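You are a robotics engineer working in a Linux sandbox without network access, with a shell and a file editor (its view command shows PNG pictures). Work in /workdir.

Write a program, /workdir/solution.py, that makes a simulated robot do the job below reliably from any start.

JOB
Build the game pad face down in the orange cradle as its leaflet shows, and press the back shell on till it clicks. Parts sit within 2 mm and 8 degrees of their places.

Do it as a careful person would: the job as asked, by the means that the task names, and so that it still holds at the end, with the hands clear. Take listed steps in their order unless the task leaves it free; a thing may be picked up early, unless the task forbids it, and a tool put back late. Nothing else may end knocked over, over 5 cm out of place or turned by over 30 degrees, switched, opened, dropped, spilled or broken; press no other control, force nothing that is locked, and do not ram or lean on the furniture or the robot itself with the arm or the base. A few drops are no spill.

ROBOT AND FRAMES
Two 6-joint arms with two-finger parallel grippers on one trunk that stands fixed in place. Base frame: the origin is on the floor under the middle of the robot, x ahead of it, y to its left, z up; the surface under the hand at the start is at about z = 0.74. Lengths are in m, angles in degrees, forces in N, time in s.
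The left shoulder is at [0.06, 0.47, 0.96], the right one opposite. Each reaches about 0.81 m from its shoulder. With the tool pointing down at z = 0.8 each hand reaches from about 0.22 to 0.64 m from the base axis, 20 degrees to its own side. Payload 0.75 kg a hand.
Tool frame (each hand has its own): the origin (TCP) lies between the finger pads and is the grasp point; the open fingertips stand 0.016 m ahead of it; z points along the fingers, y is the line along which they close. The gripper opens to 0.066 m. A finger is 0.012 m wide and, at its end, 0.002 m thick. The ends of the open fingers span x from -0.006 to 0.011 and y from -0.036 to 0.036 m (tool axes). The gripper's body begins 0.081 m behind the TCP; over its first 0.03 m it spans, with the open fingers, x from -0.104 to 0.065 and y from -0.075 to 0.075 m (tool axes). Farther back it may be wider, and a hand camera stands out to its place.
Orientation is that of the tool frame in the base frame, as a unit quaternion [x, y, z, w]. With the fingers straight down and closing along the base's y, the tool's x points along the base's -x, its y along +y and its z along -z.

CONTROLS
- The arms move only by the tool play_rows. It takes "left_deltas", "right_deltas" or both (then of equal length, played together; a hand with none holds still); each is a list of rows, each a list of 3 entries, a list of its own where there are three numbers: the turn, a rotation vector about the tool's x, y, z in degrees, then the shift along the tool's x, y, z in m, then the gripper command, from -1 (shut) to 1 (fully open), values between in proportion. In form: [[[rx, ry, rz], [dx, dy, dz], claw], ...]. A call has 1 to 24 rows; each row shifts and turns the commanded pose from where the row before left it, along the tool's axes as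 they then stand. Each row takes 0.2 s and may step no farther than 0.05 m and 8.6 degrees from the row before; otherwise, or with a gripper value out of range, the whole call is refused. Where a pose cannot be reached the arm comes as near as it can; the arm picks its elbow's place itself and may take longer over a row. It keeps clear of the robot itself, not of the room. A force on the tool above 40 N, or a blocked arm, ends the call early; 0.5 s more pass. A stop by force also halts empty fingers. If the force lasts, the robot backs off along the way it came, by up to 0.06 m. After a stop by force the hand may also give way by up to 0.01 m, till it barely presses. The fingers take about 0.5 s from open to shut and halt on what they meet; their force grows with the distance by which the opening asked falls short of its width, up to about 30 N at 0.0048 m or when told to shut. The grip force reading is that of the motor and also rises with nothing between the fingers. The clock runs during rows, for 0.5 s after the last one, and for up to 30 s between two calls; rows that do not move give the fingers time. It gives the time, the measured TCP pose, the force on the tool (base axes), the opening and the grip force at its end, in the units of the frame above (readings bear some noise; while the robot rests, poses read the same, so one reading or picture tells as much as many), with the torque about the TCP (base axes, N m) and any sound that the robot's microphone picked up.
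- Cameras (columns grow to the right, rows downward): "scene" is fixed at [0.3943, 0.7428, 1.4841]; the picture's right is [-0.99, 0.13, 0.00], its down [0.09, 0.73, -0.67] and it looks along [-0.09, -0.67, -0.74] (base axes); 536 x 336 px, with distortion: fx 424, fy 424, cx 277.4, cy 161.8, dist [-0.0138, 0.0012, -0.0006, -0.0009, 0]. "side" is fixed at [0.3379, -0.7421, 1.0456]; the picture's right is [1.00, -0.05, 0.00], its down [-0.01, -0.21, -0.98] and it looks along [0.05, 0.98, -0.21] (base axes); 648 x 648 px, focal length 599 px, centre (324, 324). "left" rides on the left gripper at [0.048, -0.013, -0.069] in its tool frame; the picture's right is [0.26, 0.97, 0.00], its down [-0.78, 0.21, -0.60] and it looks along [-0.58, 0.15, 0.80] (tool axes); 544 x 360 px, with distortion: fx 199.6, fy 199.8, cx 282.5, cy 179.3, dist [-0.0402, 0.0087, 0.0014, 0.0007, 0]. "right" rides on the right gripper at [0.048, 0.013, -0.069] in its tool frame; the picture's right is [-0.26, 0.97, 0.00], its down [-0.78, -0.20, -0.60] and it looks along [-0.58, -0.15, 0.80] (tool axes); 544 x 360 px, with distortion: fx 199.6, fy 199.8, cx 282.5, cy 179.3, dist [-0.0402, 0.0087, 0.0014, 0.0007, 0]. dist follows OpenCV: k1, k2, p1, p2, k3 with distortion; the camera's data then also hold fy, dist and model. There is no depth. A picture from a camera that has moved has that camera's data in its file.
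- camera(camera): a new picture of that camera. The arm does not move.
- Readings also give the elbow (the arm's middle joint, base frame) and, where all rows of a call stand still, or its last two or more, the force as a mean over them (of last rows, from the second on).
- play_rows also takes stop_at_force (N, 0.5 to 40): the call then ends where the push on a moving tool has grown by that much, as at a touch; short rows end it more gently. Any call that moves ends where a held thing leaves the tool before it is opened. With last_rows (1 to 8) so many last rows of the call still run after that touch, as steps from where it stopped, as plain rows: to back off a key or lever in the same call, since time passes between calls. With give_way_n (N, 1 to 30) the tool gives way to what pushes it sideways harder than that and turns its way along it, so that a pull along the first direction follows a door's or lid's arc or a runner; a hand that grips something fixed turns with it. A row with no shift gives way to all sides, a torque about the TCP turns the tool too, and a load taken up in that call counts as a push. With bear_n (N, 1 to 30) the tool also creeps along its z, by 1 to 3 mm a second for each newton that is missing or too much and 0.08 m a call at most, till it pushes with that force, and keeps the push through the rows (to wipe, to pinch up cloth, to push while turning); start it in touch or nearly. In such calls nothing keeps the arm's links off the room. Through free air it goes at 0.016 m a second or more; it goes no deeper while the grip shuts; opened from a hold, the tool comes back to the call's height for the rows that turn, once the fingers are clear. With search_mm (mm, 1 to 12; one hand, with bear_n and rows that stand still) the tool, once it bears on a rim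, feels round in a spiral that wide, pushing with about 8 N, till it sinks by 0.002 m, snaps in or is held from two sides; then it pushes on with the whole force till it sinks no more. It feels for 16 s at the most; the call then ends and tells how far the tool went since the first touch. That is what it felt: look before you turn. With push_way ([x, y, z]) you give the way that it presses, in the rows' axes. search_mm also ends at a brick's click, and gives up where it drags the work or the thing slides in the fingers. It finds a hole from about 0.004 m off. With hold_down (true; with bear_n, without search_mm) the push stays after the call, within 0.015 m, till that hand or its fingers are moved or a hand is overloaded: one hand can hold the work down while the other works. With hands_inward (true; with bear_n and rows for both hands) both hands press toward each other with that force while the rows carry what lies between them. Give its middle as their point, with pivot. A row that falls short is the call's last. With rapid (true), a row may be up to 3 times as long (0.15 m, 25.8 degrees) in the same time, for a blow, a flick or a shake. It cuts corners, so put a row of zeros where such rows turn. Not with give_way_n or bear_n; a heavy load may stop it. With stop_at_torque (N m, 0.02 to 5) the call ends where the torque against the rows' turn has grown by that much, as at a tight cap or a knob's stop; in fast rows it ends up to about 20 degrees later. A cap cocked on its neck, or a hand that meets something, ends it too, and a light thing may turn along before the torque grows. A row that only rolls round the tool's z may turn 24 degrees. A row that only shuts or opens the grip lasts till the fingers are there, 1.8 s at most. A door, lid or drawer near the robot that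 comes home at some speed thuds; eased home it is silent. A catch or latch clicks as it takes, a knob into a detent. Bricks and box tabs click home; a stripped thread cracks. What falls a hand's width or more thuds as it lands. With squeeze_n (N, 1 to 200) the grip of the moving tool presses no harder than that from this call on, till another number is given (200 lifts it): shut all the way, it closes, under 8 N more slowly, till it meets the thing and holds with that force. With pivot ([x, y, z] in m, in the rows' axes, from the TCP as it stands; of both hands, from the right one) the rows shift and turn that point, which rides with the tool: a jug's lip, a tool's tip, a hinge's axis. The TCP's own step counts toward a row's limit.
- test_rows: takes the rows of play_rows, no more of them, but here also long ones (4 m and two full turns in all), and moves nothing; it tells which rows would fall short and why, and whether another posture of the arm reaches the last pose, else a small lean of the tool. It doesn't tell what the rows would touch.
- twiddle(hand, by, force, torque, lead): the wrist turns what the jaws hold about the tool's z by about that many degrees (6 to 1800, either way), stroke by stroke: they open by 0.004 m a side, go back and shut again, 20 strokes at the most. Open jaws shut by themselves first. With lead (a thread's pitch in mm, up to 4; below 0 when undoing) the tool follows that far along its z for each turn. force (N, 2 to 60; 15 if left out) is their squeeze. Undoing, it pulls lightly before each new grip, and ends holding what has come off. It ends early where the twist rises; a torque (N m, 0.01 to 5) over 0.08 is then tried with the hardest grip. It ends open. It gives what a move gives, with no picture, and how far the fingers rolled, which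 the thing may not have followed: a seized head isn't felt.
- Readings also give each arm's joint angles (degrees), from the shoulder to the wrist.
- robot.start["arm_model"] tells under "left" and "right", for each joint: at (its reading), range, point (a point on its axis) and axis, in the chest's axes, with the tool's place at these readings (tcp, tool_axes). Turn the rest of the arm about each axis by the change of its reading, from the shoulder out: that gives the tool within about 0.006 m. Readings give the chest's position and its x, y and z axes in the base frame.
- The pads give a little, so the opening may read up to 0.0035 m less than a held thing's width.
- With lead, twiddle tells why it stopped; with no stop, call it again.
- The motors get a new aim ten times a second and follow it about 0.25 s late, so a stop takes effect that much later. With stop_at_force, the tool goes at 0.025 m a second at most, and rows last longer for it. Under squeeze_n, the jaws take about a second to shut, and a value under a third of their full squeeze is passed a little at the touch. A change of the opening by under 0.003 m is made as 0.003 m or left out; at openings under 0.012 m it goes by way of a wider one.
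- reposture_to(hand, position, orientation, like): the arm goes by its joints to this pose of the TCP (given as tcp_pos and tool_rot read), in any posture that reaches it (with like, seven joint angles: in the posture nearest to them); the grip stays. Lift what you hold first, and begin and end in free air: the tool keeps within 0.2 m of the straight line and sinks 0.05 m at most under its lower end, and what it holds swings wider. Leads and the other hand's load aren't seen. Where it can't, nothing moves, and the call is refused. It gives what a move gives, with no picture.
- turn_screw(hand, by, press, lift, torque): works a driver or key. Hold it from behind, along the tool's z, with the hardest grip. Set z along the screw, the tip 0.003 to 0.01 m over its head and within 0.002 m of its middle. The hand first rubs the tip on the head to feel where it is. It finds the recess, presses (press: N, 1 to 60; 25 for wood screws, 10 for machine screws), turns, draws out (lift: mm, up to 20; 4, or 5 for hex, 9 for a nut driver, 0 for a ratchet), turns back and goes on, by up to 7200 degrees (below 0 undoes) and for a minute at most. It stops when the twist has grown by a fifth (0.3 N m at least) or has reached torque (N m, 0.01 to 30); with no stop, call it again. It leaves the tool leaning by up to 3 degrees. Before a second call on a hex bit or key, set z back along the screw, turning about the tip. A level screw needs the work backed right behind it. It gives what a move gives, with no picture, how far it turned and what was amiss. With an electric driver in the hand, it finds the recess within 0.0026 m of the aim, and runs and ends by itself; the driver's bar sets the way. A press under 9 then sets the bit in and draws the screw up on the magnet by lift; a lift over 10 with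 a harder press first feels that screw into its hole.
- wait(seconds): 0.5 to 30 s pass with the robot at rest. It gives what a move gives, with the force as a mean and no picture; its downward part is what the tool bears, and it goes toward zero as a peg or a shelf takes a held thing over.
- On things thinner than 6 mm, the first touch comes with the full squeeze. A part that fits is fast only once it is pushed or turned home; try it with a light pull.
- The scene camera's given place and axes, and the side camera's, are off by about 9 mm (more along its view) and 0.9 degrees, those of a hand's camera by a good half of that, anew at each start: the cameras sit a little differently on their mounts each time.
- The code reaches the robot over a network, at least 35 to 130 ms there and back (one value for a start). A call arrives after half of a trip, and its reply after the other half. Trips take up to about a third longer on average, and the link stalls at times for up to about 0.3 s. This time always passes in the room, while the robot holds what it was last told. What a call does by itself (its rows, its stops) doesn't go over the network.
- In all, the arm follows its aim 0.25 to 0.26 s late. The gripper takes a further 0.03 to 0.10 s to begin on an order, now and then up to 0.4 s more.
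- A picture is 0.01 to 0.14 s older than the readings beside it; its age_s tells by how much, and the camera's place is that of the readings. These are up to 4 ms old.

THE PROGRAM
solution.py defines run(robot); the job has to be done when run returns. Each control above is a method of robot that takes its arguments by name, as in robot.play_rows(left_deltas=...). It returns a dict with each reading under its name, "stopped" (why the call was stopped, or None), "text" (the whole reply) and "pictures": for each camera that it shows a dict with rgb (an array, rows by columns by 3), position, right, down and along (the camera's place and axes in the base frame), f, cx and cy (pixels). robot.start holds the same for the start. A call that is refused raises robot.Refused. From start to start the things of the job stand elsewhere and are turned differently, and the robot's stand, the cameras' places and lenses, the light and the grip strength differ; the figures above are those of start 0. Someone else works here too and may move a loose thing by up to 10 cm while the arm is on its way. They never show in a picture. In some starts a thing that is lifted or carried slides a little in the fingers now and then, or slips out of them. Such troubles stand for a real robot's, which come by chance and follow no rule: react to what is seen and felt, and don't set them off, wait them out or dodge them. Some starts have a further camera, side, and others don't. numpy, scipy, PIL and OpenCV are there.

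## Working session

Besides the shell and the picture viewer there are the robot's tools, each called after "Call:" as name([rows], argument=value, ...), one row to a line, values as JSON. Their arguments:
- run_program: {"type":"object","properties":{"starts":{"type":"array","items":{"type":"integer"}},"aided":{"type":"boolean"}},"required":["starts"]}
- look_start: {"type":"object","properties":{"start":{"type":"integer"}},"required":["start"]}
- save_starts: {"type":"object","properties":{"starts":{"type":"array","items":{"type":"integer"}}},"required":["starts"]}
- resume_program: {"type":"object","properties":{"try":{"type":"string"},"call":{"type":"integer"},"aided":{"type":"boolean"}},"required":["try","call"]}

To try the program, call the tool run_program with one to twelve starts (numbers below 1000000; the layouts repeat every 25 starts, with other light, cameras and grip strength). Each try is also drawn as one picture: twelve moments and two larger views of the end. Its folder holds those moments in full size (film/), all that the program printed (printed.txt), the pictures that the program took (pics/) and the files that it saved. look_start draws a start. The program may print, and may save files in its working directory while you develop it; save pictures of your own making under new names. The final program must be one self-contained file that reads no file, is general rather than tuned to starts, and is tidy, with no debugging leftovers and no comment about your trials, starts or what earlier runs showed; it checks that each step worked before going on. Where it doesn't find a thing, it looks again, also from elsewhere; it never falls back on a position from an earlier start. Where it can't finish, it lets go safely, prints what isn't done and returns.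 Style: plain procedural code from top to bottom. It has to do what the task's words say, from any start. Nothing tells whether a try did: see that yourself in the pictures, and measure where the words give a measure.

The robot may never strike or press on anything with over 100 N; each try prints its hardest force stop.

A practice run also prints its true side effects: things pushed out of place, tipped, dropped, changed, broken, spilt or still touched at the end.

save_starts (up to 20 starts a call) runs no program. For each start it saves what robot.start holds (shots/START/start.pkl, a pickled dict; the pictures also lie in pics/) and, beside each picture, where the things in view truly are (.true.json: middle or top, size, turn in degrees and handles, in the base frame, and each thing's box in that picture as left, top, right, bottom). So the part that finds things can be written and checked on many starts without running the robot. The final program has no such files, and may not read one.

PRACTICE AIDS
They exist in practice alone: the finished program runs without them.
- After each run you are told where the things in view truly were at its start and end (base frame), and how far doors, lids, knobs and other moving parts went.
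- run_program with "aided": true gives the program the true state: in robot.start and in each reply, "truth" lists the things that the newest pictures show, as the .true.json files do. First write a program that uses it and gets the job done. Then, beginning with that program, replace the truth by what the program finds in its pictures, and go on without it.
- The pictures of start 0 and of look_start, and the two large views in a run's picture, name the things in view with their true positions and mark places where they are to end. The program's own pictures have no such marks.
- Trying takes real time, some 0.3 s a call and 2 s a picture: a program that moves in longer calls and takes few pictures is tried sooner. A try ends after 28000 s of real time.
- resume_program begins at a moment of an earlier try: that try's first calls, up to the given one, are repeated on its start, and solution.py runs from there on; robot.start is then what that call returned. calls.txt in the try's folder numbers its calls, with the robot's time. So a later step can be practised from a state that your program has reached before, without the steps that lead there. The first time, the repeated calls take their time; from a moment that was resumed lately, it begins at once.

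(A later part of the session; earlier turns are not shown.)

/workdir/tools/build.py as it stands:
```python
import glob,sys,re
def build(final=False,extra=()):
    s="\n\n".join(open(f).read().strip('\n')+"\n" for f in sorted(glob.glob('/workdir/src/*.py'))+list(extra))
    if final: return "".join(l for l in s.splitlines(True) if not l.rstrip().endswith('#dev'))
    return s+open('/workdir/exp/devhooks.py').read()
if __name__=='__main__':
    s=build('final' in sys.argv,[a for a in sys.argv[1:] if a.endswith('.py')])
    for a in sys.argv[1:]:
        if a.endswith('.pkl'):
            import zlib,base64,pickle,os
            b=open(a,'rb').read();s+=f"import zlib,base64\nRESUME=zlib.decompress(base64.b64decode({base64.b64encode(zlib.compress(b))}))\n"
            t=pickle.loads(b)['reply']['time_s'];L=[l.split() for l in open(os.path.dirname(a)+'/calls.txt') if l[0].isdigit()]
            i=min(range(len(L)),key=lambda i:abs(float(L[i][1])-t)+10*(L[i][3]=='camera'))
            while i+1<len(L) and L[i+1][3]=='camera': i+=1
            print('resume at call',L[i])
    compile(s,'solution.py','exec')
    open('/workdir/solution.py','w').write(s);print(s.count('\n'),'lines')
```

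```bash
cd /workdir && export OMP_NUM_THREADS=1 OPENBLAS_NUM_THREADS=1; rm -rf exp/src039; cp -r src exp/src039; python tools/build.py final && awk 'length>120' solution.py | wc -l; grep -n "note(\|#dev\|print(\|open(\|pickle\|truth" solution.py; python -m pyflakes solution.py 2>/dev/null | head; sed -n 1,175p solution.py
```

```text
2094 lines
0
1482:def footprint(job, part):
1491:    free = (job.free | footprint(job, part)) & ~grow(others, FREE_MARGIN)
1726:        goal, place, part.touched = where(part) @ plan.grasp, footprint(job, part), True
2019:            if latest.pose is not None and lies_open(job, part):
2028:def lies_open(job, part):
2092:        print("The game pad is not finished. Not fitted:", ", ".join(part.name for part in still_to_do(job)))
2094:        print("The game pad is built and its back shell has clicked home.")
from functools import cache
from itertools import permutations, product
from operator import attrgetter
from types import SimpleNamespace

import cv2
import numpy as np
from scipy.spatial.transform import Rotation

MM = 0.001
TABLE_Z = 0.74
HANDS = ("left", "right")
UP = np.array([0.0, 0.0, 1.0])


# ---------------------------------------------------------------- poses

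def rot(axis, degrees):
    c, s = np.cos(np.radians(degrees)), np.sin(np.radians(degrees))
    i, j = {"x": (1, 2), "y": (2, 0), "z": (0, 1)}[axis]
    pose = np.eye(4)
    pose[i, i], pose[i, j], pose[j, i], pose[j, j] = c, -s, s, c
    return pose


def shift(x, y, z):
    pose = np.eye(4)
    pose[:3, 3] = x, y, z
    return pose


def make_pose(axes, origin):
    pose = np.eye(4)
    pose[:3, :3], pose[:3, 3] = axes, origin
    return pose


def inverse(pose):
    return make_pose(pose[:3, :3].T, -pose[:3, :3].T @ pose[:3, 3])


def apply(pose, points):
    return np.asarray(points) @ pose[:3, :3].T + pose[:3, 3]


def from_twist(twist):
    """Pose of a rotation vector (radians) followed by a translation."""
    return make_pose(cv2.Rodrigues(np.array(twist[:3], float))[0], twist[3:])


def to_twist(pose):
    return np.r_[Rotation.from_matrix(pose[:3, :3]).as_rotvec(), pose[:3, 3]]


def adjoint(pose):
    """Matrix that takes a small twist from the pose's own frame to the frame it is given in."""
    matrix = np.kron(np.eye(2), pose[:3, :3])
    matrix[3:, :3] = np.cross(pose[:3, 3], pose[:3, :3].T).T
    return matrix


def twist_scale(degrees, millimetres):
    return np.r_[np.radians(np.ones(3) * degrees), np.ones(3) * millimetres * MM]


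def variance(degrees, millimetres):
    return np.diag(twist_scale(degrees, millimetres) ** 2)


def norm(vector):
    return float(np.linalg.norm(vector))


def wrap(degrees, period=360.0):
    return (degrees + period / 2) % period - period / 2


def yaw_of(pose):
    return float(np.degrees(np.arctan2(pose[1, 0], pose[0, 0])))


def tilt_of(pose):
    return float(np.degrees(np.arccos(np.clip(pose[2, 2], -1, 1))))


def apart(a, b):
    """How far two poses lie from each other, seen from above."""
    return norm(a[:2, 3] - b[:2, 3])


def angle_between(a, b):
    return float(np.degrees(np.arccos(np.clip((np.sum(a[:3, :3] * b[:3, :3]) - 1) / 2, -1, 1))))


# ---------------------------------------------------------------- arm kinematics

SHOULDER = {"left": np.array([0.06, 0.47, 0.96]), "right": np.array([0.06, -0.47, 0.96])}
UPPER_ARM, FOREARM, HAND_LENGTH, UPPER_ARM_BEND = 0.3059, 0.3, 0.2, 11.23
JOINT_LOW = np.array([-110.0, -60.0, 25.0, -95.0, 16.0, -168.0])
JOINT_HIGH = np.array([110.0, 67.0, 160.0, 95.0, 118.0, 168.0])
DOWN = rot("y", 180)


def forward(hand, q):
    """Tool pose for the six moving joints (degrees, signs as on the right arm)."""
    upper, fore = np.radians(q[1] + UPPER_ARM_BEND), np.radians(q[1] + q[2])
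    wrist = shift(UPPER_ARM * np.sin(upper) + FOREARM * np.sin(fore), 0,
                  UPPER_ARM * np.cos(upper) + FOREARM * np.cos(fore))
    return (shift(*SHOULDER[hand]) @ rot("z", q[0]) @ wrist @ rot("y", q[1] + q[2]) @ rot("z", q[3])
            @ rot("y", q[4]) @ rot("z", q[5]) @ shift(0, 0, HAND_LENGTH))


def joints_for(hand, pose):
    """Joint angles (elbow up) that give a tool pose, or that stretch toward it if it is too far away."""
    wrist = pose[:3, 3] - HAND_LENGTH * pose[:3, 2] - SHOULDER[hand]
    cosine = np.clip((wrist @ wrist - UPPER_ARM ** 2 - FOREARM ** 2) / (2 * UPPER_ARM * FOREARM), -1, 0.99)
    bend = np.arccos(cosine)
    upper = (np.arctan2(np.hypot(wrist[0], wrist[1]), wrist[2])
             - np.arctan2(FOREARM * np.sin(bend), UPPER_ARM + FOREARM * cosine))
    waist = np.degrees(np.arctan2(wrist[1], wrist[0]))
    shoulder, elbow = np.degrees(upper) - UPPER_ARM_BEND, np.degrees(bend) + UPPER_ARM_BEND
    m = (rot("z", waist) @ rot("y", shoulder + elbow))[:3, :3].T @ pose[:3, :3]
    wrist_angles = np.arctan2(m[1, 2], m[0, 2]), np.arccos(np.clip(m[2, 2], -1, 1)), np.arctan2(m[2, 1], -m[2, 0])
    return np.r_[waist, shoulder, elbow, np.degrees(wrist_angles)]


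def slopes_of(function, values):
    """How the pose that a function gives twists, in its own frame, with each of the values."""
    back = inverse(function(values))
    return np.array([to_twist(back @ function(values + step)) for step in 1e-4 * np.eye(len(values))]).T / 1e-4


def gravity_loads(q):
    """The weight's torque on each joint, in arbitrary units."""
    def height(angles):
        tool = forward("right", angles)
        return (UPPER_ARM * np.cos(np.radians(angles[1] + UPPER_ARM_BEND))
                + 1.6 * (tool[2, 3] - HAND_LENGTH * tool[2, 2]) + 0.1 * tool[2, 2])

    return (height(q) - np.array([height(q + step) for step in 0.01 * np.eye(6)])) / np.radians(0.01)


# ---------------------------------------------------------------- shapes (mm, in each thing's own frame)

def box(length, width, x=0.0, y=0.0):
    return np.array([(1, -1), (1, 1), (-1, 1), (-1, -1)]) * (length / 2, width / 2) + (x, y)


def circle(diameter, x=0.0, y=0.0, corners=24):
    angles = np.arange(corners) * 2 * np.pi / corners
    return np.c_[np.cos(angles), np.sin(angles)] * diameter / 2 + (x, y)


def rounded(length, width, radius, x=0.0, y=0.0):
    angles = np.radians(np.add.outer([-90, 0, 90, 180], np.linspace(0, 90, 5))).ravel()
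    centres = np.repeat(box(length - 2 * radius, width - 2 * radius, x, y), 5, axis=0)
    return centres + radius * np.c_[np.cos(angles), np.sin(angles)]


def cross(span, arm, x=0.0, y=0.0):
    corners = np.outer(1j ** np.arange(4), [span - arm * 1j, span + arm * 1j, arm + arm * 1j]).ravel() / 2
    return np.c_[corners.real + x, corners.imag + y]


def at_height(outline, z):
    return np.c_[outline, np.full(len(outline), z)]


def walls(lower, upper):
    return [[np.array([lower[i - 1], lower[i], upper[i], upper[i - 1]])] for i in range(len(lower))]


def loft(colour, levels, holes=()):
    """Faces of a solid through (outline, height) levels, with holes right through it."""
    rings = [at_height(outline, z) for outline, z in levels]
```

Call:
run_program(starts=[500,501,502,503,504,505,506,507,508,509,510,511])

```text
start 500: the program ran to its end; ended at 530 s after 396 calls; force stops 0; side effects: none; picture: runs/039_start500/film.png
truly, at the start (base frame, m): front shell middle [0.373, 0.131, 0.752], turned -89.0 degrees; direction key middle [0.48, 0.375, 0.747], turned 54.0 degrees; pad button middle [0.243, 0.044, 0.747], turned 41.0 degrees; pad button middle [0.535, 0.14, 0.747], turned -109.0 degrees; pad button middle [0.576, -0.074, 0.747], turned 21.0 degrees; pad button middle [0.291, -0.179, 0.747], turned 47.0 degrees; menu key middle [0.542, -0.032, 0.747], turned 83.0 degrees; menu key middle [0.336, 0.267, 0.747], turned 60.0 degrees; direction contact pad middle [0.382, 0.313, 0.742], turned -91.0 degrees; button contact pad middle [0.254, 0.179, 0.748], turned -77.0 degrees; menu contact pad middle [0.304, 0.068, 0.742], turned -69.0 degrees; pad circuit board middle [0.275, -0.066, 0.753], turned -83.0 degrees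; back shell middle [0.375, -0.085, 0.748], turned -76.0 degrees; clock oscillator middle [0.415, -0.275, 0.751], turned -90.0 degrees; program chip middle [0.47, -0.275, 0.749], turned -90.0 degrees; relay middle [0.415, -0.34, 0.758], turned -90.0 degrees
truly, at the end (base frame, m): front shell middle [0.463, 0.035, 0.763], turned -90.0 degrees; direction key middle [0.462, -0.01, 0.755], turned -90.0 degrees; pad button middle [0.473, 0.09, 0.755], turned 168.0 degrees; pad button middle [0.473, 0.07, 0.755], turned -120.0 degrees; pad button middle [0.452, 0.09, 0.755], turned 40.0 degrees; pad button middle [0.452, 0.07, 0.755], turned -101.0 degrees; menu key middle [0.451, 0.045, 0.755], turned 90.0 degrees; menu key middle [0.451, 0.026, 0.755], turned -90.0 degrees; direction contact pad middle [0.463, -0.01, 0.765], turned 90.0 degrees; button contact pad middle [0.463, 0.08, 0.765], turned 90.0 degrees; menu contact pad middle [0.458, 0.035, 0.765], turned -90.0 degrees; pad circuit board middle [0.463, 0.035, 0.772], turned -90.0 degrees; back shell middle [0.463, 0.035, 0.774], turned -90.0 degrees; memory module middle [0.36, -0.435, 0.757], turned -90.0 degrees; memory module middle [0.415, -0.435, 0.757], turned -90.0 degrees; relay middle [0.415, -0.34, 0.758], turned -90.0 degrees
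The game pad is built and its back shell has clicked home.

start 501: the program ran to its end; ended at 644 s after 458 calls; force stops 0; side effects: none; picture: runs/039_start501/film.png
truly, at the start (base frame, m): front shell middle [0.358, 0.082, 0.752], turned -96.0 degrees; direction key middle [0.479, 0.237, 0.747], turned -80.0 degrees; pad button middle [0.227, -0.08, 0.747], turned 67.0 degrees; pad button middle [0.455, 0.12, 0.747], turned -156.0 degrees; pad button middle [0.354, -0.24, 0.747], turned 46.0 degrees; pad button middle [0.513, -0.125, 0.747], turned -52.0 degrees; menu key middle [0.323, 0.219, 0.747], turned 103.0 degrees; menu key middle [0.557, 0.007, 0.747], turned 53.0 degrees; direction contact pad middle [0.263, 0.099, 0.75], turned -70.0 degrees; button contact pad middle [0.279, 0.027, 0.75], turned -87.0 degrees; menu contact pad middle [0.247, -0.031, 0.742], turned -111.0 degrees; pad circuit board middle [0.265, -0.186, 0.753], turned -73.0 degrees; back shell middle [0.358, -0.112, 0.748], turned 88.0 degrees; pink cloth middle [0.466, 0.383, 0.759], its own corners [[0.438, 0.344, 0.741], [0.393, 0.415, 0.76], [0.396, 0.357, 0.757], [0.597, 0.319, 0.757]], 23% lying open; clock oscillator middle [0.415, -0.375, 0.751], turned -90.0 degrees; program chip middle [0.47, -0.375, 0.749], turned -90.0 degrees
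truly, at the end (base frame, m): front shell middle [0.463, -0.065, 0.763], turned -90.0 degrees; direction key middle [0.463, -0.11, 0.755], turned -90.0 degrees; pad button middle [0.473, -0.011, 0.755], turned -44.0 degrees; pad button middle [0.473, -0.03, 0.755], turned -57.0 degrees; pad button middle [0.452, -0.011, 0.755], turned -43.0 degrees; pad button middle [0.453, -0.03, 0.755], turned -61.0 degrees; menu key middle [0.452, -0.075, 0.755], turned 90.0 degrees; menu key middle [0.452, -0.056, 0.755], turned -90.0 degrees; direction contact pad middle [0.463, -0.11, 0.765], turned 90.0 degrees; button contact pad middle [0.463, -0.02, 0.765], turned -89.0 degrees; menu contact pad middle [0.458, -0.065, 0.765], turned -90.0 degrees; pad circuit board middle [0.463, -0.065, 0.772], turned -90.0 degrees; back shell middle [0.463, -0.065, 0.774], turned 90.0 degrees; relay middle [0.415, -0.44, 0.758], turned -90.0 degrees; memory module middle [0.36, -0.535, 0.757], turned -90.0 degrees; clock oscillator middle [0.415, -0.375, 0.751], turned -90.0 degrees
The game pad is built and its back shell has clicked home.

start 502: the program ran to its end; ended at 605 s after 440 calls; force stops 0; side effects: none; picture: runs/039_start502/film.png
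truly, at the start (base frame, m): front shell middle [0.391, 0.059, 0.752], turned -91.0 degrees; direction key middle [0.294, 0.199, 0.747], turned 86.0 degrees; pad button middle [0.283, -0.276, 0.747], turned -124.0 degrees; pad button middle [0.571, -0.028, 0.747], turned 9.0 degrees; pad button middle [0.332, 0.135, 0.747], turned -47.0 degrees; pad button middle [0.547, 0.04, 0.747], turned 56.0 degrees; menu key middle [0.496, 0.182, 0.747], turned -68.0 degrees; menu key middle [0.367, 0.17, 0.747], turned 17.0 degrees; direction contact pad middle [0.278, 0.1, 0.75], turned -80.0 degrees; button contact pad middle [0.261, 0.032, 0.75], turned -102.0 degrees; menu contact pad middle [0.323, 0.041, 0.742], turned -94.0 degrees; pad circuit board middle [0.278, -0.161, 0.753], turned -95.0 degrees; back shell middle [0.362, -0.204, 0.748], turned -85.0 degrees; pink cloth middle [0.466, 0.383, 0.759], its own corners [[0.438, 0.344, 0.741], [0.393, 0.415, 0.76], [0.396, 0.357, 0.757], [0.597, 0.319, 0.757]], 23% lying open; leaflet middle [0.726, 0.039, 0.873], turned -99.0 degrees; clock oscillator middle [0.415, -0.375, 0.751], turned -90.0 degrees
truly, at the end (base frame, m): front shell middle [0.463, -0.065, 0.763], turned -90.0 degrees; direction key middle [0.462, -0.11, 0.755], turned 180.0 degrees; pad button middle [0.472, -0.01, 0.755], turned 114.0 degrees; pad button middle [0.473, -0.03, 0.755], turned 50.0 degrees; pad button middle [0.452, -0.01, 0.755], turned 63.0 degrees; pad button middle [0.452, -0.03, 0.755], turned 48.0 degrees; menu key middle [0.451, -0.075, 0.755], turned -90.0 degrees; menu key middle [0.451, -0.056, 0.755], turned 90.0 degrees; direction contact pad middle [0.462, -0.111, 0.765], turned 90.0 degrees; button contact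 pad middle [0.463, -0.02, 0.765], turned 90.0 degrees; menu contact pad middle [0.458, -0.066, 0.765], turned -90.0 degrees; pad circuit board middle [0.463, -0.065, 0.772], turned -90.0 degrees; back shell middle [0.463, -0.065, 0.774], turned 90.0 degrees; relay middle [0.415, -0.44, 0.758], turned -90.0 degrees; memory module middle [0.36, -0.535, 0.757], turned -90.0 degrees; clock oscillator middle [0.415, -0.375, 0.751], turned -90.0 degrees
The game pad is built and its back shell has clicked home.

start 503: the program ran to its end; ended at 608 s after 441 calls; force stops 0; side effects: none; picture: runs/039_start503/film.png
truly, at the start (base frame, m): front shell middle [0.437, 0.163, 0.752], turned -103.0 degrees; direction key middle [0.592, -0.025, 0.747], turned 121.0 degrees; pad button middle [0.28, 0.04, 0.747], turned 29.0 degrees; pad button middle [0.445, -0.175, 0.747], turned -163.0 degrees; pad button middle [0.612, 0.033, 0.747], turned 21.0 degrees; pad button middle [0.59, 0.114, 0.747], turned -19.0 degrees; menu key middle [0.563, -0.112, 0.747], turned 34.0 degrees; menu key middle [0.536, 0.183, 0.747], turned -168.0 degrees; direction contact pad middle [0.301, 0.25, 0.742], turned -77.0 degrees; button contact pad middle [0.335, 0.178, 0.748], turned -105.0 degrees; menu contact pad middle [0.336, 0.071, 0.748], turned -96.0 degrees; pad circuit board middle [0.311, -0.062, 0.753], turned -88.0 degrees; back shell middle [0.401, -0.061, 0.748], turned -84.0 degrees; clock oscillator middle [0.465, -0.275, 0.751], turned -90.0 degrees; relay middle [0.465, -0.34, 0.758], turned -90.0 degrees; pink cloth middle [0.516, 0.483, 0.759], its own corners [[0.488, 0.444, 0.741], [0.443, 0.515, 0.76], [0.446, 0.457, 0.757], [0.647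, 0.419, 0.757]], 23% lying open
truly, at the end (base frame, m): front shell middle [0.513, 0.035, 0.763], turned -90.0 degrees; direction key middle [0.513, -0.01, 0.755], turned 90.0 degrees; pad button middle [0.523, 0.09, 0.755], turned -21.0 degrees; pad button middle [0.523, 0.07, 0.755], turned -88.0 degrees; pad button middle [0.503, 0.09, 0.755], turned -12.0 degrees; pad button middle [0.503, 0.07, 0.755], turned -33.0 degrees; menu key middle [0.502, 0.045, 0.755], turned 90.0 degrees; menu key middle [0.502, 0.026, 0.755], turned -90.0 degrees; direction contact pad middle [0.513, -0.01, 0.765], turned 90.0 degrees; button contact pad middle [0.513, 0.08, 0.765], turned -90.0 degrees; menu contact pad middle [0.508, 0.035, 0.765], turned -90.0 degrees; pad circuit board middle [0.513, 0.035, 0.772], turned -90.0 degrees; back shell middle [0.513, 0.035, 0.774], turned -90.0 degrees; memory module middle [0.41, -0.435, 0.757], turned -90.0 degrees; memory module middle [0.465, -0.435, 0.757], turned -90.0 degrees; relay middle [0.465, -0.34, 0.758], turned -90.0 degrees
The game pad is built and its back shell has clicked home.

start 504: the program ran to its end; ended at 655 s after 459 calls; force stops 0; side effects: none; picture: runs/039_start504/film.png
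truly, at the start (base frame, m): front shell middle [0.443, 0.17, 0.752], turned -94.0 degrees; direction key middle [0.614, -0.145, 0.747], turned 80.0 degrees; pad button middle [0.557, -0.231, 0.747], turned -65.0 degrees; pad button middle [0.605, -0.05, 0.747], turned 147.0 degrees; pad button middle [0.39, -0.282, 0.747], turned -73.0 degrees; pad button middle [0.541, 0.094, 0.747], turned -74.0 degrees; menu key middle [0.279, 0.11, 0.747], turned -136.0 degrees; menu key middle [0.628, 0.13, 0.747], turned 43.0 degrees; direction contact pad middle [0.356, 0.125, 0.746], turned -73.0 degrees; button contact pad middle [0.326, 0.035, 0.75], turned -71.0 degrees; menu contact pad middle [0.418, -0.013, 0.742], turned -66.0 degrees; pad circuit board middle [0.305, -0.166, 0.753], turned -97.0 degrees; back shell middle [0.42, -0.14, 0.748], turned -79.0 degrees; pink cloth middle [0.516, 0.383, 0.759], its own corners [[0.488, 0.344, 0.741], [0.443, 0.415, 0.76], [0.446, 0.357, 0.757], [0.647, 0.319, 0.757]], 23% lying open
truly, at the end (base frame, m): front shell middle [0.513, -0.065, 0.763], turned -90.0 degrees; direction key middle [0.512, -0.111, 0.755], turned 0.0 degrees; pad button middle [0.523, -0.011, 0.755], turned 97.0 degrees; pad button middle [0.523, -0.03, 0.755], turned 119.0 degrees; pad button middle [0.503, -0.011, 0.755], turned 116.0 degrees; pad button middle [0.502, -0.03, 0.755], turned -21.0 degrees; menu key middle [0.502, -0.056, 0.755], turned -90.0 degrees; menu key middle [0.502, -0.075, 0.755], turned 90.0 degrees; direction contact pad middle [0.513, -0.11, 0.765], turned 90.0 degrees; button contact pad middle [0.513, -0.021, 0.765], turned -90.0 degrees; menu contact pad middle [0.508, -0.065, 0.765], turned -90.0 degrees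; pad circuit board middle [0.513, -0.065, 0.772], turned -90.0 degrees; back shell middle [0.513, -0.065, 0.774], turned -90.0 degrees; memory module middle [0.41, -0.535, 0.757], turned -90.0 degrees; relay middle [0.465, -0.44, 0.758], turned -90.0 degrees; clock oscillator middle [0.465, -0.375, 0.751], turned -90.0 degrees
The game pad is built and its back shell has clicked home.

start 505: the program ran to its end; ended at 602 s after 450 calls; force stops 0; side effects: none; picture: runs/039_start505/film.png
truly, at the start (base frame, m): front shell middle [0.408, 0.096, 0.752], turned -88.0 degrees; direction key middle [0.51, 0.22, 0.747], turned 161.0 degrees; pad button middle [0.478, 0.159, 0.747], turned 6.0 degrees; pad button middle [0.347, -0.184, 0.747], turned -23.0 degrees; pad button middle [0.588, -0.01, 0.747], turned 59.0 degrees; pad button middle [0.62, -0.046, 0.747], turned 71.0 degrees; menu key middle [0.346, 0.267, 0.747], turned 76.0 degrees; menu key middle [0.48, 0.278, 0.747], turned 54.0 degrees; direction contact pad middle [0.324, 0.216, 0.749], turned -88.0 degrees; button contact pad middle [0.414, 0.223, 0.742], turned -84.0 degrees; menu contact pad middle [0.321, 0.12, 0.75], turned -64.0 degrees; pad circuit board middle [0.321, -0.061, 0.753], turned -97.0 degrees; back shell middle [0.428, -0.116, 0.748], turned -87.0 degrees; clock oscillator middle [0.465, -0.275, 0.751], turned -90.0 degrees; pink cloth middle [0.516, 0.483, 0.759], its own corners [[0.488, 0.445, 0.741], [0.443, 0.515, 0.76], [0.446, 0.458, 0.757], [0.647, 0.42, 0.757]], 23% lying open; program chip middle [0.52, -0.275, 0.749], turned -90.0 degrees
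truly, at the end (base frame, m): front shell middle [0.513, 0.036, 0.763], turned -90.0 degrees; direction key middle [0.513, -0.01, 0.755], turned 90.0 degrees; pad button middle [0.523, 0.091, 0.755], turned -131.0 degrees; pad button middle [0.523, 0.07, 0.755], turned 39.0 degrees; pad button middle [0.503, 0.09, 0.755], turned -112.0 degrees; pad button middle [0.503, 0.07, 0.755], turned -90.0 degrees; menu key middle [0.502, 0.026, 0.755], turned 90.0 degrees; menu key middle [0.502, 0.045, 0.755], turned 90.0 degrees; direction contact pad middle [0.513, -0.01, 0.765], turned 90.0 degrees; button contact pad middle [0.513, 0.08, 0.765], turned 90.0 degrees; menu contact pad middle [0.508, 0.035, 0.765], turned -90.0 degrees; pad circuit board middle [0.513, 0.036, 0.772], turned -90.0 degrees; back shell middle [0.513, 0.036, 0.774], turned -90.0 degrees; memory module middle [0.41, -0.435, 0.757], turned -90.0 degrees; memory module middle [0.465, -0.435, 0.757], turned -90.0 degrees; relay middle [0.465, -0.34, 0.758], turned -90.0 degrees
The game pad is built and its back shell has clicked home.

start 506: the program ran to its end; ended at 592 s after 462 calls; force stops 0; side effects: none; picture: runs/039_start506/film.png
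truly, at the start (base frame, m): front shell middle [0.535, 0.232, 0.752], turned 21.0 degrees; direction key middle [0.468, 0.078, 0.747], turned -91.0 degrees; pad button middle [0.383, -0.275, 0.747], turned 61.0 degrees; pad button middle [0.54, -0.142, 0.747], turned 48.0 degrees; pad button middle [0.578, -0.097, 0.747], turned 46.0 degrees; pad button middle [0.225, -0.093, 0.747], turned 88.0 degrees; menu key middle [0.224, 0.028, 0.747], turned -74.0 degrees; menu key middle [0.537, -0.003, 0.747], turned -136.0 degrees; direction contact pad middle [0.369, 0.004, 0.742], turned -74.0 degrees; button contact pad middle [0.297, 0.027, 0.748], turned -95.0 degrees; menu contact pad middle [0.254, -0.037, 0.747], turned -100.0 degrees; pad circuit board middle [0.274, -0.167, 0.753], turned -89.0 degrees; back shell middle [0.362, -0.127, 0.748], turned -76.0 degrees; clock oscillator middle [0.415, -0.375, 0.751], turned -90.0 degrees; program chip middle [0.47, -0.375, 0.749], turned -90.0 degrees; relay middle [0.415, -0.44, 0.758], turned -90.0 degrees
truly, at the end (base frame, m): front shell middle [0.463, -0.065, 0.763], turned -90.0 degrees; direction key middle [0.462, -0.11, 0.755], turned 90.0 degrees; pad button middle [0.472, -0.01, 0.755], turned 179.0 degrees; pad button middle [0.472, -0.031, 0.755], turned 44.0 degrees; pad button middle [0.453, -0.011, 0.755], turned 59.0 degrees; pad button middle [0.453, -0.03, 0.755], turned -23.0 degrees; menu key middle [0.451, -0.075, 0.755], turned 90.0 degrees; menu key middle [0.451, -0.056, 0.755], turned -90.0 degrees; direction contact pad middle [0.463, -0.111, 0.765], turned -90.0 degrees; button contact pad middle [0.463, -0.02, 0.765], turned -90.0 degrees; menu contact pad middle [0.458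, -0.065, 0.765], turned -90.0 degrees; pad circuit board middle [0.463, -0.066, 0.772], turned -90.0 degrees; back shell middle [0.463, -0.065, 0.774], turned -90.0 degrees; relay middle [0.415, -0.44, 0.758], turned -90.0 degrees; memory module middle [0.36, -0.535, 0.757], turned -90.0 degrees; clock oscillator middle [0.415, -0.375, 0.751], turned -90.0 degrees
The game pad is built and its back shell has clicked home.

start 507: the program ran to its end; ended at 545 s after 412 calls; force stops 0; side effects: none; picture: runs/039_start507/film.png
truly, at the start (base frame, m): front shell middle [0.351, 0.158, 0.752], turned 19.0 degrees; direction key middle [0.485, -0.361, 0.747], turned -176.0 degrees; pad button middle [0.209, -0.279, 0.747], turned 161.0 degrees; pad button middle [0.566, -0.163, 0.747], turned -123.0 degrees; pad button middle [0.311, -0.389, 0.747], turned -110.0 degrees; pad button middle [0.583, -0.205, 0.747], turned 19.0 degrees; menu key middle [0.463, 0.038, 0.747], turned 32.0 degrees; menu key middle [0.56, -0.11, 0.747], turned -171.0 degrees; direction contact pad middle [0.357, -0.013, 0.742], turned -128.0 degrees; button contact pad middle [0.359, -0.116, 0.742], turned -96.0 degrees; menu contact pad middle [0.261, -0.094, 0.748], turned -93.0 degrees; pad circuit board middle [0.258, -0.282, 0.753], turned -91.0 degrees; back shell middle [0.346, -0.256, 0.748], turned 94.0 degrees; clock oscillator middle [0.415, -0.475, 0.751], turned -90.0 degrees; program chip middle [0.47, -0.475, 0.749], turned -90.0 degrees; leaflet middle [0.724, -0.173, 0.873], turned -87.0 degrees
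truly, at the end (base frame, m): front shell middle [0.463, -0.165, 0.763], turned -90.0 degrees; direction key middle [0.462, -0.211, 0.755], turned -90.0 degrees; pad button middle [0.473, -0.111, 0.755], turned 78.0 degrees; pad button middle [0.472, -0.131, 0.755], turned -111.0 degrees; pad button middle [0.452, -0.11, 0.755], turned -54.0 degrees; pad button middle [0.453, -0.131, 0.755], turned 53.0 degrees; menu key middle [0.451, -0.175, 0.755], turned -90.0 degrees; menu key middle [0.451, -0.156, 0.755], turned 90.0 degrees; direction contact pad middle [0.463, -0.21, 0.765], turned -90.0 degrees; button contact pad middle [0.462, -0.12, 0.765], turned -90.0 degrees; menu contact pad middle [0.458, -0.166, 0.765], turned -90.0 degrees; pad circuit board middle [0.462, -0.165, 0.772], turned -90.0 degrees; back shell middle [0.463, -0.165, 0.774], turned 90.0 degrees; contact cleaner can middle [0.283, 0.515, 0.792], turned -90.0 degrees; clock oscillator middle [0.415, -0.475, 0.751], turned -90.0 degrees; grease pot middle [0.283, 0.577, 0.765], turned -90.0 degrees
The game pad is built and its back shell has clicked home.

start 508: the program ran to its end; ended at 504 s after 397 calls; force stops 0; side effects: none; picture: runs/039_start508/film.png
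truly, at the start (base frame, m): front shell middle [0.357, 0.136, 0.752], turned -90.0 degrees; direction key middle [0.225, 0.027, 0.747], turned -83.0 degrees; pad button middle [0.411, -0.103, 0.747], turned -120.0 degrees; pad button middle [0.49, 0.28, 0.747], turned -167.0 degrees; pad button middle [0.433, -0.179, 0.747], turned 5.0 degrees; pad button middle [0.545, -0.111, 0.747], turned -160.0 degrees; menu key middle [0.469, -0.096, 0.747], turned 31.0 degrees; menu key middle [0.504, 0.165, 0.747], turned -179.0 degrees; direction contact pad middle [0.311, 0.295, 0.742], turned -118.0 degrees; button contact pad middle [0.263, 0.14, 0.749], turned -94.0 degrees; menu contact pad middle [0.278, 0.07, 0.749], turned -96.0 degrees; pad circuit board middle [0.281, -0.08, 0.753], turned -91.0 degrees; back shell middle [0.353, -0.065, 0.748], turned -90.0 degrees; pink cloth middle [0.466, 0.483, 0.759], its own corners [[0.438, 0.445, 0.741], [0.393, 0.515, 0.76], [0.396, 0.458, 0.757], [0.597, 0.42, 0.757]], 23% lying open; clock oscillator middle [0.415, -0.275, 0.751], turned -90.0 degrees; program chip middle [0.47, -0.275, 0.749], turned -90.0 degrees
truly, at the end (base frame, m): front shell middle [0.463, 0.036, 0.763], turned -90.0 degrees; direction key middle [0.463, -0.009, 0.755], turned 90.0 degrees; pad button middle [0.473, 0.09, 0.755], turned -140.0 degrees; pad button middle [0.472, 0.07, 0.755], turned -140.0 degrees; pad button middle [0.453, 0.091, 0.755], turned 42.0 degrees; pad button middle [0.452, 0.07, 0.755], turned -101.0 degrees; menu key middle [0.451, 0.045, 0.755], turned 90.0 degrees; menu key middle [0.451, 0.026, 0.755], turned 90.0 degrees; direction contact pad middle [0.463, -0.01, 0.765], turned 90.0 degrees; button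 contact pad middle [0.463, 0.081, 0.765], turned 90.0 degrees; menu contact pad middle [0.457, 0.035, 0.765], turned -89.0 degrees; pad circuit board middle [0.463, 0.035, 0.772], turned -90.0 degrees; back shell middle [0.463, 0.036, 0.774], turned -90.0 degrees; memory module middle [0.36, -0.435, 0.757], turned -90.0 degrees; memory module middle [0.415, -0.435, 0.757], turned -90.0 degrees; relay middle [0.415, -0.34, 0.758], turned -90.0 degrees
The game pad is built and its back shell has clicked home.

start 509: the program ran to its end; ended at 609 s after 434 calls; force stops 0; side effects: none; picture: runs/039_start509/film.png
truly, at the start (base frame, m): front shell middle [0.431, 0.213, 0.752], turned -134.0 degrees; direction key middle [0.569, 0.162, 0.747], turned 116.0 degrees; pad button middle [0.342, -0.074, 0.747], turned 4.0 degrees; pad button middle [0.577, 0.045, 0.747], turned 65.0 degrees; pad button middle [0.561, -0.104, 0.747], turned -88.0 degrees; pad button middle [0.542, -0.265, 0.747], turned -11.0 degrees; menu key middle [0.602, 0.229, 0.747], turned 141.0 degrees; menu key middle [0.495, -0.207, 0.747], turned -45.0 degrees; direction contact pad middle [0.365, 0.057, 0.742], turned -116.0 degrees; button contact pad middle [0.293, 0.099, 0.748], turned -89.0 degrees; menu contact pad middle [0.26, -0.011, 0.742], turned -82.0 degrees; pad circuit board middle [0.246, -0.161, 0.75], turned -90.0 degrees; back shell middle [0.35, -0.2, 0.748], turned -96.0 degrees; pink cloth middle [0.466, 0.383, 0.759], its own corners [[0.438, 0.344, 0.741], [0.393, 0.415, 0.76], [0.396, 0.357, 0.757], [0.597, 0.319, 0.757]], 23% lying open; clock oscillator middle [0.415, -0.375, 0.751], turned -90.0 degrees
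truly, at the end (base frame, m): front shell middle [0.463, -0.065, 0.763], turned -90.0 degrees; direction key middle [0.462, -0.11, 0.755], turned 90.0 degrees; pad button middle [0.472, -0.01, 0.755], turned 83.0 degrees; pad button middle [0.473, -0.031, 0.755], turned 77.0 degrees; pad button middle [0.453, -0.01, 0.755], turned -67.0 degrees; pad button middle [0.453, -0.03, 0.755], turned 122.0 degrees; menu key middle [0.451, -0.075, 0.755], turned 90.0 degrees; menu key middle [0.451, -0.056, 0.755], turned 90.0 degrees; direction contact pad middle [0.462, -0.11, 0.765], turned 90.0 degrees; button contact pad middle [0.463, -0.02, 0.765], turned -90.0 degrees; menu contact pad middle [0.457, -0.065, 0.765], turned -90.0 degrees; pad circuit board middle [0.462, -0.065, 0.772], turned -90.0 degrees; back shell middle [0.463, -0.065, 0.774], turned 90.0 degrees; relay middle [0.415, -0.44, 0.758], turned -90.0 degrees; memory module middle [0.36, -0.535, 0.757], turned -90.0 degrees; clock oscillator middle [0.415, -0.375, 0.751], turned -90.0 degrees
The game pad is built and its back shell has clicked home.

start 510: the program ran to its end; ended at 677 s after 492 calls; force stops 0; side effects: none; picture: runs/039_start510/film.png
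truly, at the start (base frame, m): front shell middle [0.365, 0.12, 0.752], turned -84.0 degrees; direction key middle [0.503, 0.241, 0.747], turned 47.0 degrees; pad button middle [0.547, -0.167, 0.747], turned 11.0 degrees; pad button middle [0.473, 0.186, 0.747], turned 175.0 degrees; pad button middle [0.538, -0.095, 0.747], turned -76.0 degrees; pad button middle [0.499, -0.12, 0.747], turned -124.0 degrees; menu key middle [0.56, 0.156, 0.747], turned -169.0 degrees; menu key middle [0.403, 0.353, 0.747], turned 153.0 degrees; direction contact pad middle [0.336, 0.258, 0.742], turned -112.0 degrees; button contact pad middle [0.286, 0.165, 0.742], turned -85.0 degrees; menu contact pad middle [0.255, 0.057, 0.747], turned -93.0 degrees; pad circuit board middle [0.248, -0.063, 0.751], turned -88.0 degrees; back shell middle [0.358, -0.09, 0.748], turned 84.0 degrees; pink cloth middle [0.466, 0.483, 0.759], its own corners [[0.438, 0.444, 0.741], [0.393, 0.515, 0.76], [0.396, 0.457, 0.757], [0.597, 0.419, 0.757]], 23% lying open; clock oscillator middle [0.415, -0.275, 0.751], turned -90.0 degrees; leaflet middle [0.727, 0.084, 0.873], turned -100.0 degrees
truly, at the end (base frame, m): front shell middle [0.463, 0.035, 0.763], turned -90.0 degrees; direction key middle [0.463, -0.009, 0.755], turned -90.0 degrees; pad button middle [0.473, 0.09, 0.755], turned 128.0 degrees; pad button middle [0.473, 0.071, 0.755], turned 94.0 degrees; pad button middle [0.453, 0.09, 0.755], turned -24.0 degrees; pad button middle [0.453, 0.071, 0.755], turned -174.0 degrees; menu key middle [0.451, 0.025, 0.755], turned 90.0 degrees; menu key middle [0.451, 0.044, 0.755], turned -90.0 degrees; direction contact pad middle [0.462, -0.01, 0.765], turned 90.0 degrees; button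 contact pad middle [0.463, 0.081, 0.765], turned 90.0 degrees; menu contact pad middle [0.458, 0.035, 0.765], turned -90.0 degrees; pad circuit board middle [0.463, 0.036, 0.772], turned -90.0 degrees; back shell middle [0.463, 0.035, 0.774], turned 90.0 degrees; memory module middle [0.36, -0.435, 0.757], turned -90.0 degrees; memory module middle [0.415, -0.435, 0.757], turned -90.0 degrees; relay middle [0.415, -0.34, 0.758], turned -90.0 degrees
The game pad is built and its back shell has clicked home.

start 511: the program ran to its end; ended at 547 s after 405 calls; force stops 0; side effects: none; picture: runs/039_start511/film.png
truly, at the start (base frame, m): front shell middle [0.394, 0.083, 0.752], turned -102.0 degrees; direction key middle [0.563, -0.011, 0.747], turned -137.0 degrees; pad button middle [0.583, -0.187, 0.747], turned -128.0 degrees; pad button middle [0.486, -0.212, 0.747], turned 83.0 degrees; pad button middle [0.539, -0.083, 0.747], turned -97.0 degrees; pad button middle [0.615, -0.277, 0.747], turned -32.0 degrees; menu key middle [0.525, -0.18, 0.747], turned -94.0 degrees; menu key middle [0.491, 0.07, 0.747], turned -114.0 degrees; direction contact pad middle [0.287, 0.16, 0.742], turned -76.0 degrees; button contact pad middle [0.249, 0.026, 0.748], turned -80.0 degrees; menu contact pad middle [0.266, -0.049, 0.75], turned -86.0 degrees; pad circuit board middle [0.268, -0.2, 0.753], turned -100.0 degrees; back shell middle [0.367, -0.147, 0.748], turned -82.0 degrees; program chip middle [0.47, -0.375, 0.749], turned -90.0 degrees; clock oscillator middle [0.415, -0.375, 0.751], turned -90.0 degrees; relay middle [0.415, -0.44, 0.758], turned -90.0 degrees
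truly, at the end (base frame, m): front shell middle [0.463, -0.065, 0.763], turned -90.0 degrees; direction key middle [0.462, -0.11, 0.755], turned 180.0 degrees; pad button middle [0.472, -0.011, 0.755], turned -105.0 degrees; pad button middle [0.473, -0.03, 0.755], turned 92.0 degrees; pad button middle [0.453, -0.011, 0.755], turned -71.0 degrees; pad button middle [0.453, -0.03, 0.755], turned -1.0 degrees; menu key middle [0.452, -0.056, 0.755], turned -90.0 degrees; menu key middle [0.451, -0.075, 0.755], turned -90.0 degrees; direction contact pad middle [0.463, -0.111, 0.765], turned -90.0 degrees; button contact pad middle [0.463, -0.021, 0.765], turned 90.0 degrees; menu contact pad middle [0.458, -0.066, 0.765], turned -90.0 degrees; pad circuit board middle [0.463, -0.065, 0.772], turned -90.0 degrees; back shell middle [0.463, -0.065, 0.774], turned 90.0 degrees; relay middle [0.415, -0.44, 0.758], turned -90.0 degrees; memory module middle [0.36, -0.535, 0.757], turned -90.0 degrees; clock oscillator middle [0.415, -0.375, 0.751], turned -90.0 degrees
The game pad is built and its back shell has clicked home.
```

```bash
cd /workdir && cp solution.py exp/final039.py && md5sum solution.py && ls -d runs/039_* | head -20 && for d in runs/039_*; do echo "== $d"; grep -ci "left the tool\|leaves the tool" $d/calls.txt; cat $d/printed.txt | head -5; done; ls runs/039_* | head -30
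```

```text
73115e2e18d6ee2aa6ea206e95350a51  solution.py
runs/039_start500
runs/039_start501
runs/039_start502
runs/039_start503
runs/039_start504
runs/039_start505
runs/039_start506
runs/039_start507
runs/039_start508
runs/039_start509
runs/039_start510
runs/039_start511
== runs/039_start500
0
The game pad is built and its back shell has clicked home.
== runs/039_start501
0
The game pad is built and its back shell has clicked home.
== runs/039_start502
0
The game pad is built and its back shell has clicked home.
== runs/039_start503
0
The game pad is built and its back shell has clicked home.
== runs/039_start504
0
The game pad is built and its back shell has clicked home.
== runs/039_start505
0
The game pad is built and its back shell has clicked home.
== runs/039_start506
0
The game pad is built and its back shell has clicked home.
== runs/039_start507
0
The game pad is built and its back shell has clicked home.
== runs/039_start508
0
The game pad is built and its back shell has clicked home.
== runs/039_start509
0
The game pad is built and its back shell has clicked home.
== runs/039_start510
0
The game pad is built and its back shell has clicked home.
== runs/039_start511
0
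The game pad is built and its back shell has clicked home.
runs/039_start500:
calls.txt
film
film.png
pics
printed.txt
solution.py

runs/039_start501:
calls.txt
film
film.png
pics
printed.txt
solution.py

runs/039_start502:
calls.txt
film
film.png
pics
printed.txt
solution.py

runs/039_start503:
calls.txt
film
film.png
pics
printed.txt
```

```bash
cd /workdir && wc solution.py && grep -n "open(\|import \|print(" solution.py | head -40; grep -n -i "start [0-9]\|trial\|earlier run\|debug\|truth" solution.py | head
```

```text
  2094  13359 103252 solution.py
1:from functools import cache
2:from itertools import permutations, product
3:from operator import attrgetter
4:from types import SimpleNamespace
6:import cv2
7:import numpy as np
8:from scipy.spatial.transform import Rotation
1482:def footprint(job, part):
1491:    free = (job.free | footprint(job, part)) & ~grow(others, FREE_MARGIN)
1726:        goal, place, part.touched = where(part) @ plan.grasp, footprint(job, part), True
2019:            if latest.pose is not None and lies_open(job, part):
2028:def lies_open(job, part):
2092:        print("The game pad is not finished. Not fitted:", ", ".join(part.name for part in still_to_do(job)))
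2094:        print("The game pad is built and its back shell has clicked home.")
```

```bash
cd /workdir && head -20 runs/039_start500/calls.txt | cut -c1-200; cat runs/039_*/calls.txt | sed -E 's/[0-9.]+//g' | cut -c1-100 | sort | uniq -c | sort -rn | head -20; sed -n 1985,2094p solution.py
```

```text
1 8.2 s reposture_to
2 10.8 s play_rows
3 11.7 s reposture_to
4 13.7 s play_rows
5 13.8 s camera
6 17.1 s play_rows
7 17.2 s camera
8 19.7 s play_rows
9 19.8 s camera
10 23.5 s play_rows
11 26.5 s play_rows
12 26.5 s camera
13 29.4 s play_rows
14 29.5 s camera
15 31.8 s play_rows
16 31.9 s camera
17 36.5 s play_rows
18 36.5 s camera
19 38.4 s play_rows
20 38.5 s camera
   3779   s play_rows
   1430   s camera
     37   s reposture_to
        calibrate_camera(arms[-1], robot.start["pictures"][hand])
    for index, part in enumerate(parts):
        part.slot = 2 * len(ARM_DOUBT) + 6 * index + np.arange(6)
    return SimpleNamespace(robot=robot, reply=robot.start, arms=arms, parts=parts, cradle=parts[0],
                           shell=parts[1], bare=np.zeros(MAP_SIZE, bool), free=np.zeros(MAP_SIZE, bool),
                           stumps=np.zeros(MAP_SIZE, bool), failed=[], riders=[],
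                           doubt=np.diag(np.r_[ARM_DOUBT, ARM_DOUBT, np.zeros(6 * len(parts))] ** 2))


def move_part(job, plan, part):
    """Carry out one plan. True if the part was let go at its seat."""
    try:
        if not pick_up(job, plan, part):
            return False
        if plan.spot is None and put_in(job, plan, part):
            return True
        put_down(job, plan, part)
    except Dropped:
        let_go(job, plan.arm, part, None)
        if apart(where(part), where(base_of(job, part)) @ part.seat) < 0.004:
            return True
        lose(job, part)
    return False


def review(job, arm, latest):
    """Look over the assembly again. What has left its seat is no longer done, unless a lost part may hide it."""
    arm.claw = 1.0
    travel(job, arm, side_view(job, arm, middle_of(job.shell), survey_pose(arm, *FIRST_ROUND[-1]), 0.16))
    view, riders = look(job, arm), [part for part in job.parts if part.done and part.parent is job.shell]
    job.shell.sure = track(job, view, job.shell)
    unseen = [part for part in riders if not seen_in_place(job, view, part)]
    if job.shell.sure or check_seat(job, arm, job.shell):
        for part in unseen[::-1]:
            if latest.pose is not None and lies_open(job, part):
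                check_seat(job, arm, part)
        return
    job.riders = riders + [latest] * (not latest.done and (latest.pose is None or latest.parent is job.shell))
    for part in job.riders:
        part.done = False
        suppose(job, part, None, 0)


def lies_open(job, part):
    return clearance(height_map(job, part), apply(where(part), [part.size * UP])) > -MM


def restore_riders(job):
    """The front shell is back in the cradle: until they are looked at, take the parts it held to be in it."""
    while job.riders:
        part = job.riders.pop()
        part.done = True
        suppose(job, part, part.seat, variance(1, 0.5), job.shell)


def advance(job, part):
    """One try at bringing a part into its seat, or to a spot from which it can get there."""
    plan = hover_over(job, part)
    if plan is None:
        return
    if not (move_part(job, plan, part) and check_seat(job, plan.arm, part)):
        if plan.spot is None and part.kind in ("key", "pad", "board"):
            review(job, plan.arm, part)
        return
    job.failed.clear()
    if part.kind == "lid":
        part.done = press_home(job, plan.arm, part)
    elif part is job.shell and not job.riders:
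        part.done = read_rings(job, plan.arm)
    elif part is job.shell or still_to_do(job)[0].kind in ("pad", "board"):
        restore_riders(job)
        review(job, plan.arm, part)


def look_round(job):
    """Get a first view of the table with both hands. False if the cradle can't be found."""
    for arm, spot in product(job.arms[::-1], FIRST_ROUND):
        survey_from(job, arm, spot)
    if not search(job, job.cradle):
        return False
    if yaw_of(job.cradle.pose) > 0:
        job.shell.seat = job.shell.seat @ rot("z", 180)
    return True


def still_to_do(job):
    return [part for part in job.parts if part is not job.cradle and not part.done]


def assemble(job):
    """Fit the parts in the leaflet's order, until all are in or one can't be found or fitted."""
    while still_to_do(job):
        part = still_to_do(job)[0]
        part.tries += 1
        if part.tries > MOST_TRIES or not find(job, part):
            return
        advance(job, part)


def run(robot):
    job = begin(robot)
    if look_round(job):
        assemble(job)
    for arm in job.arms:
        if not arm.parked:
            travel(job, arm, PARK[arm.hand])
    if still_to_do(job):
        print("The game pad is not finished. Not fitted:", ", ".join(part.name for part in still_to_do(job)))
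    else:
        print("The game pad is built and its back shell has clicked home.")
```

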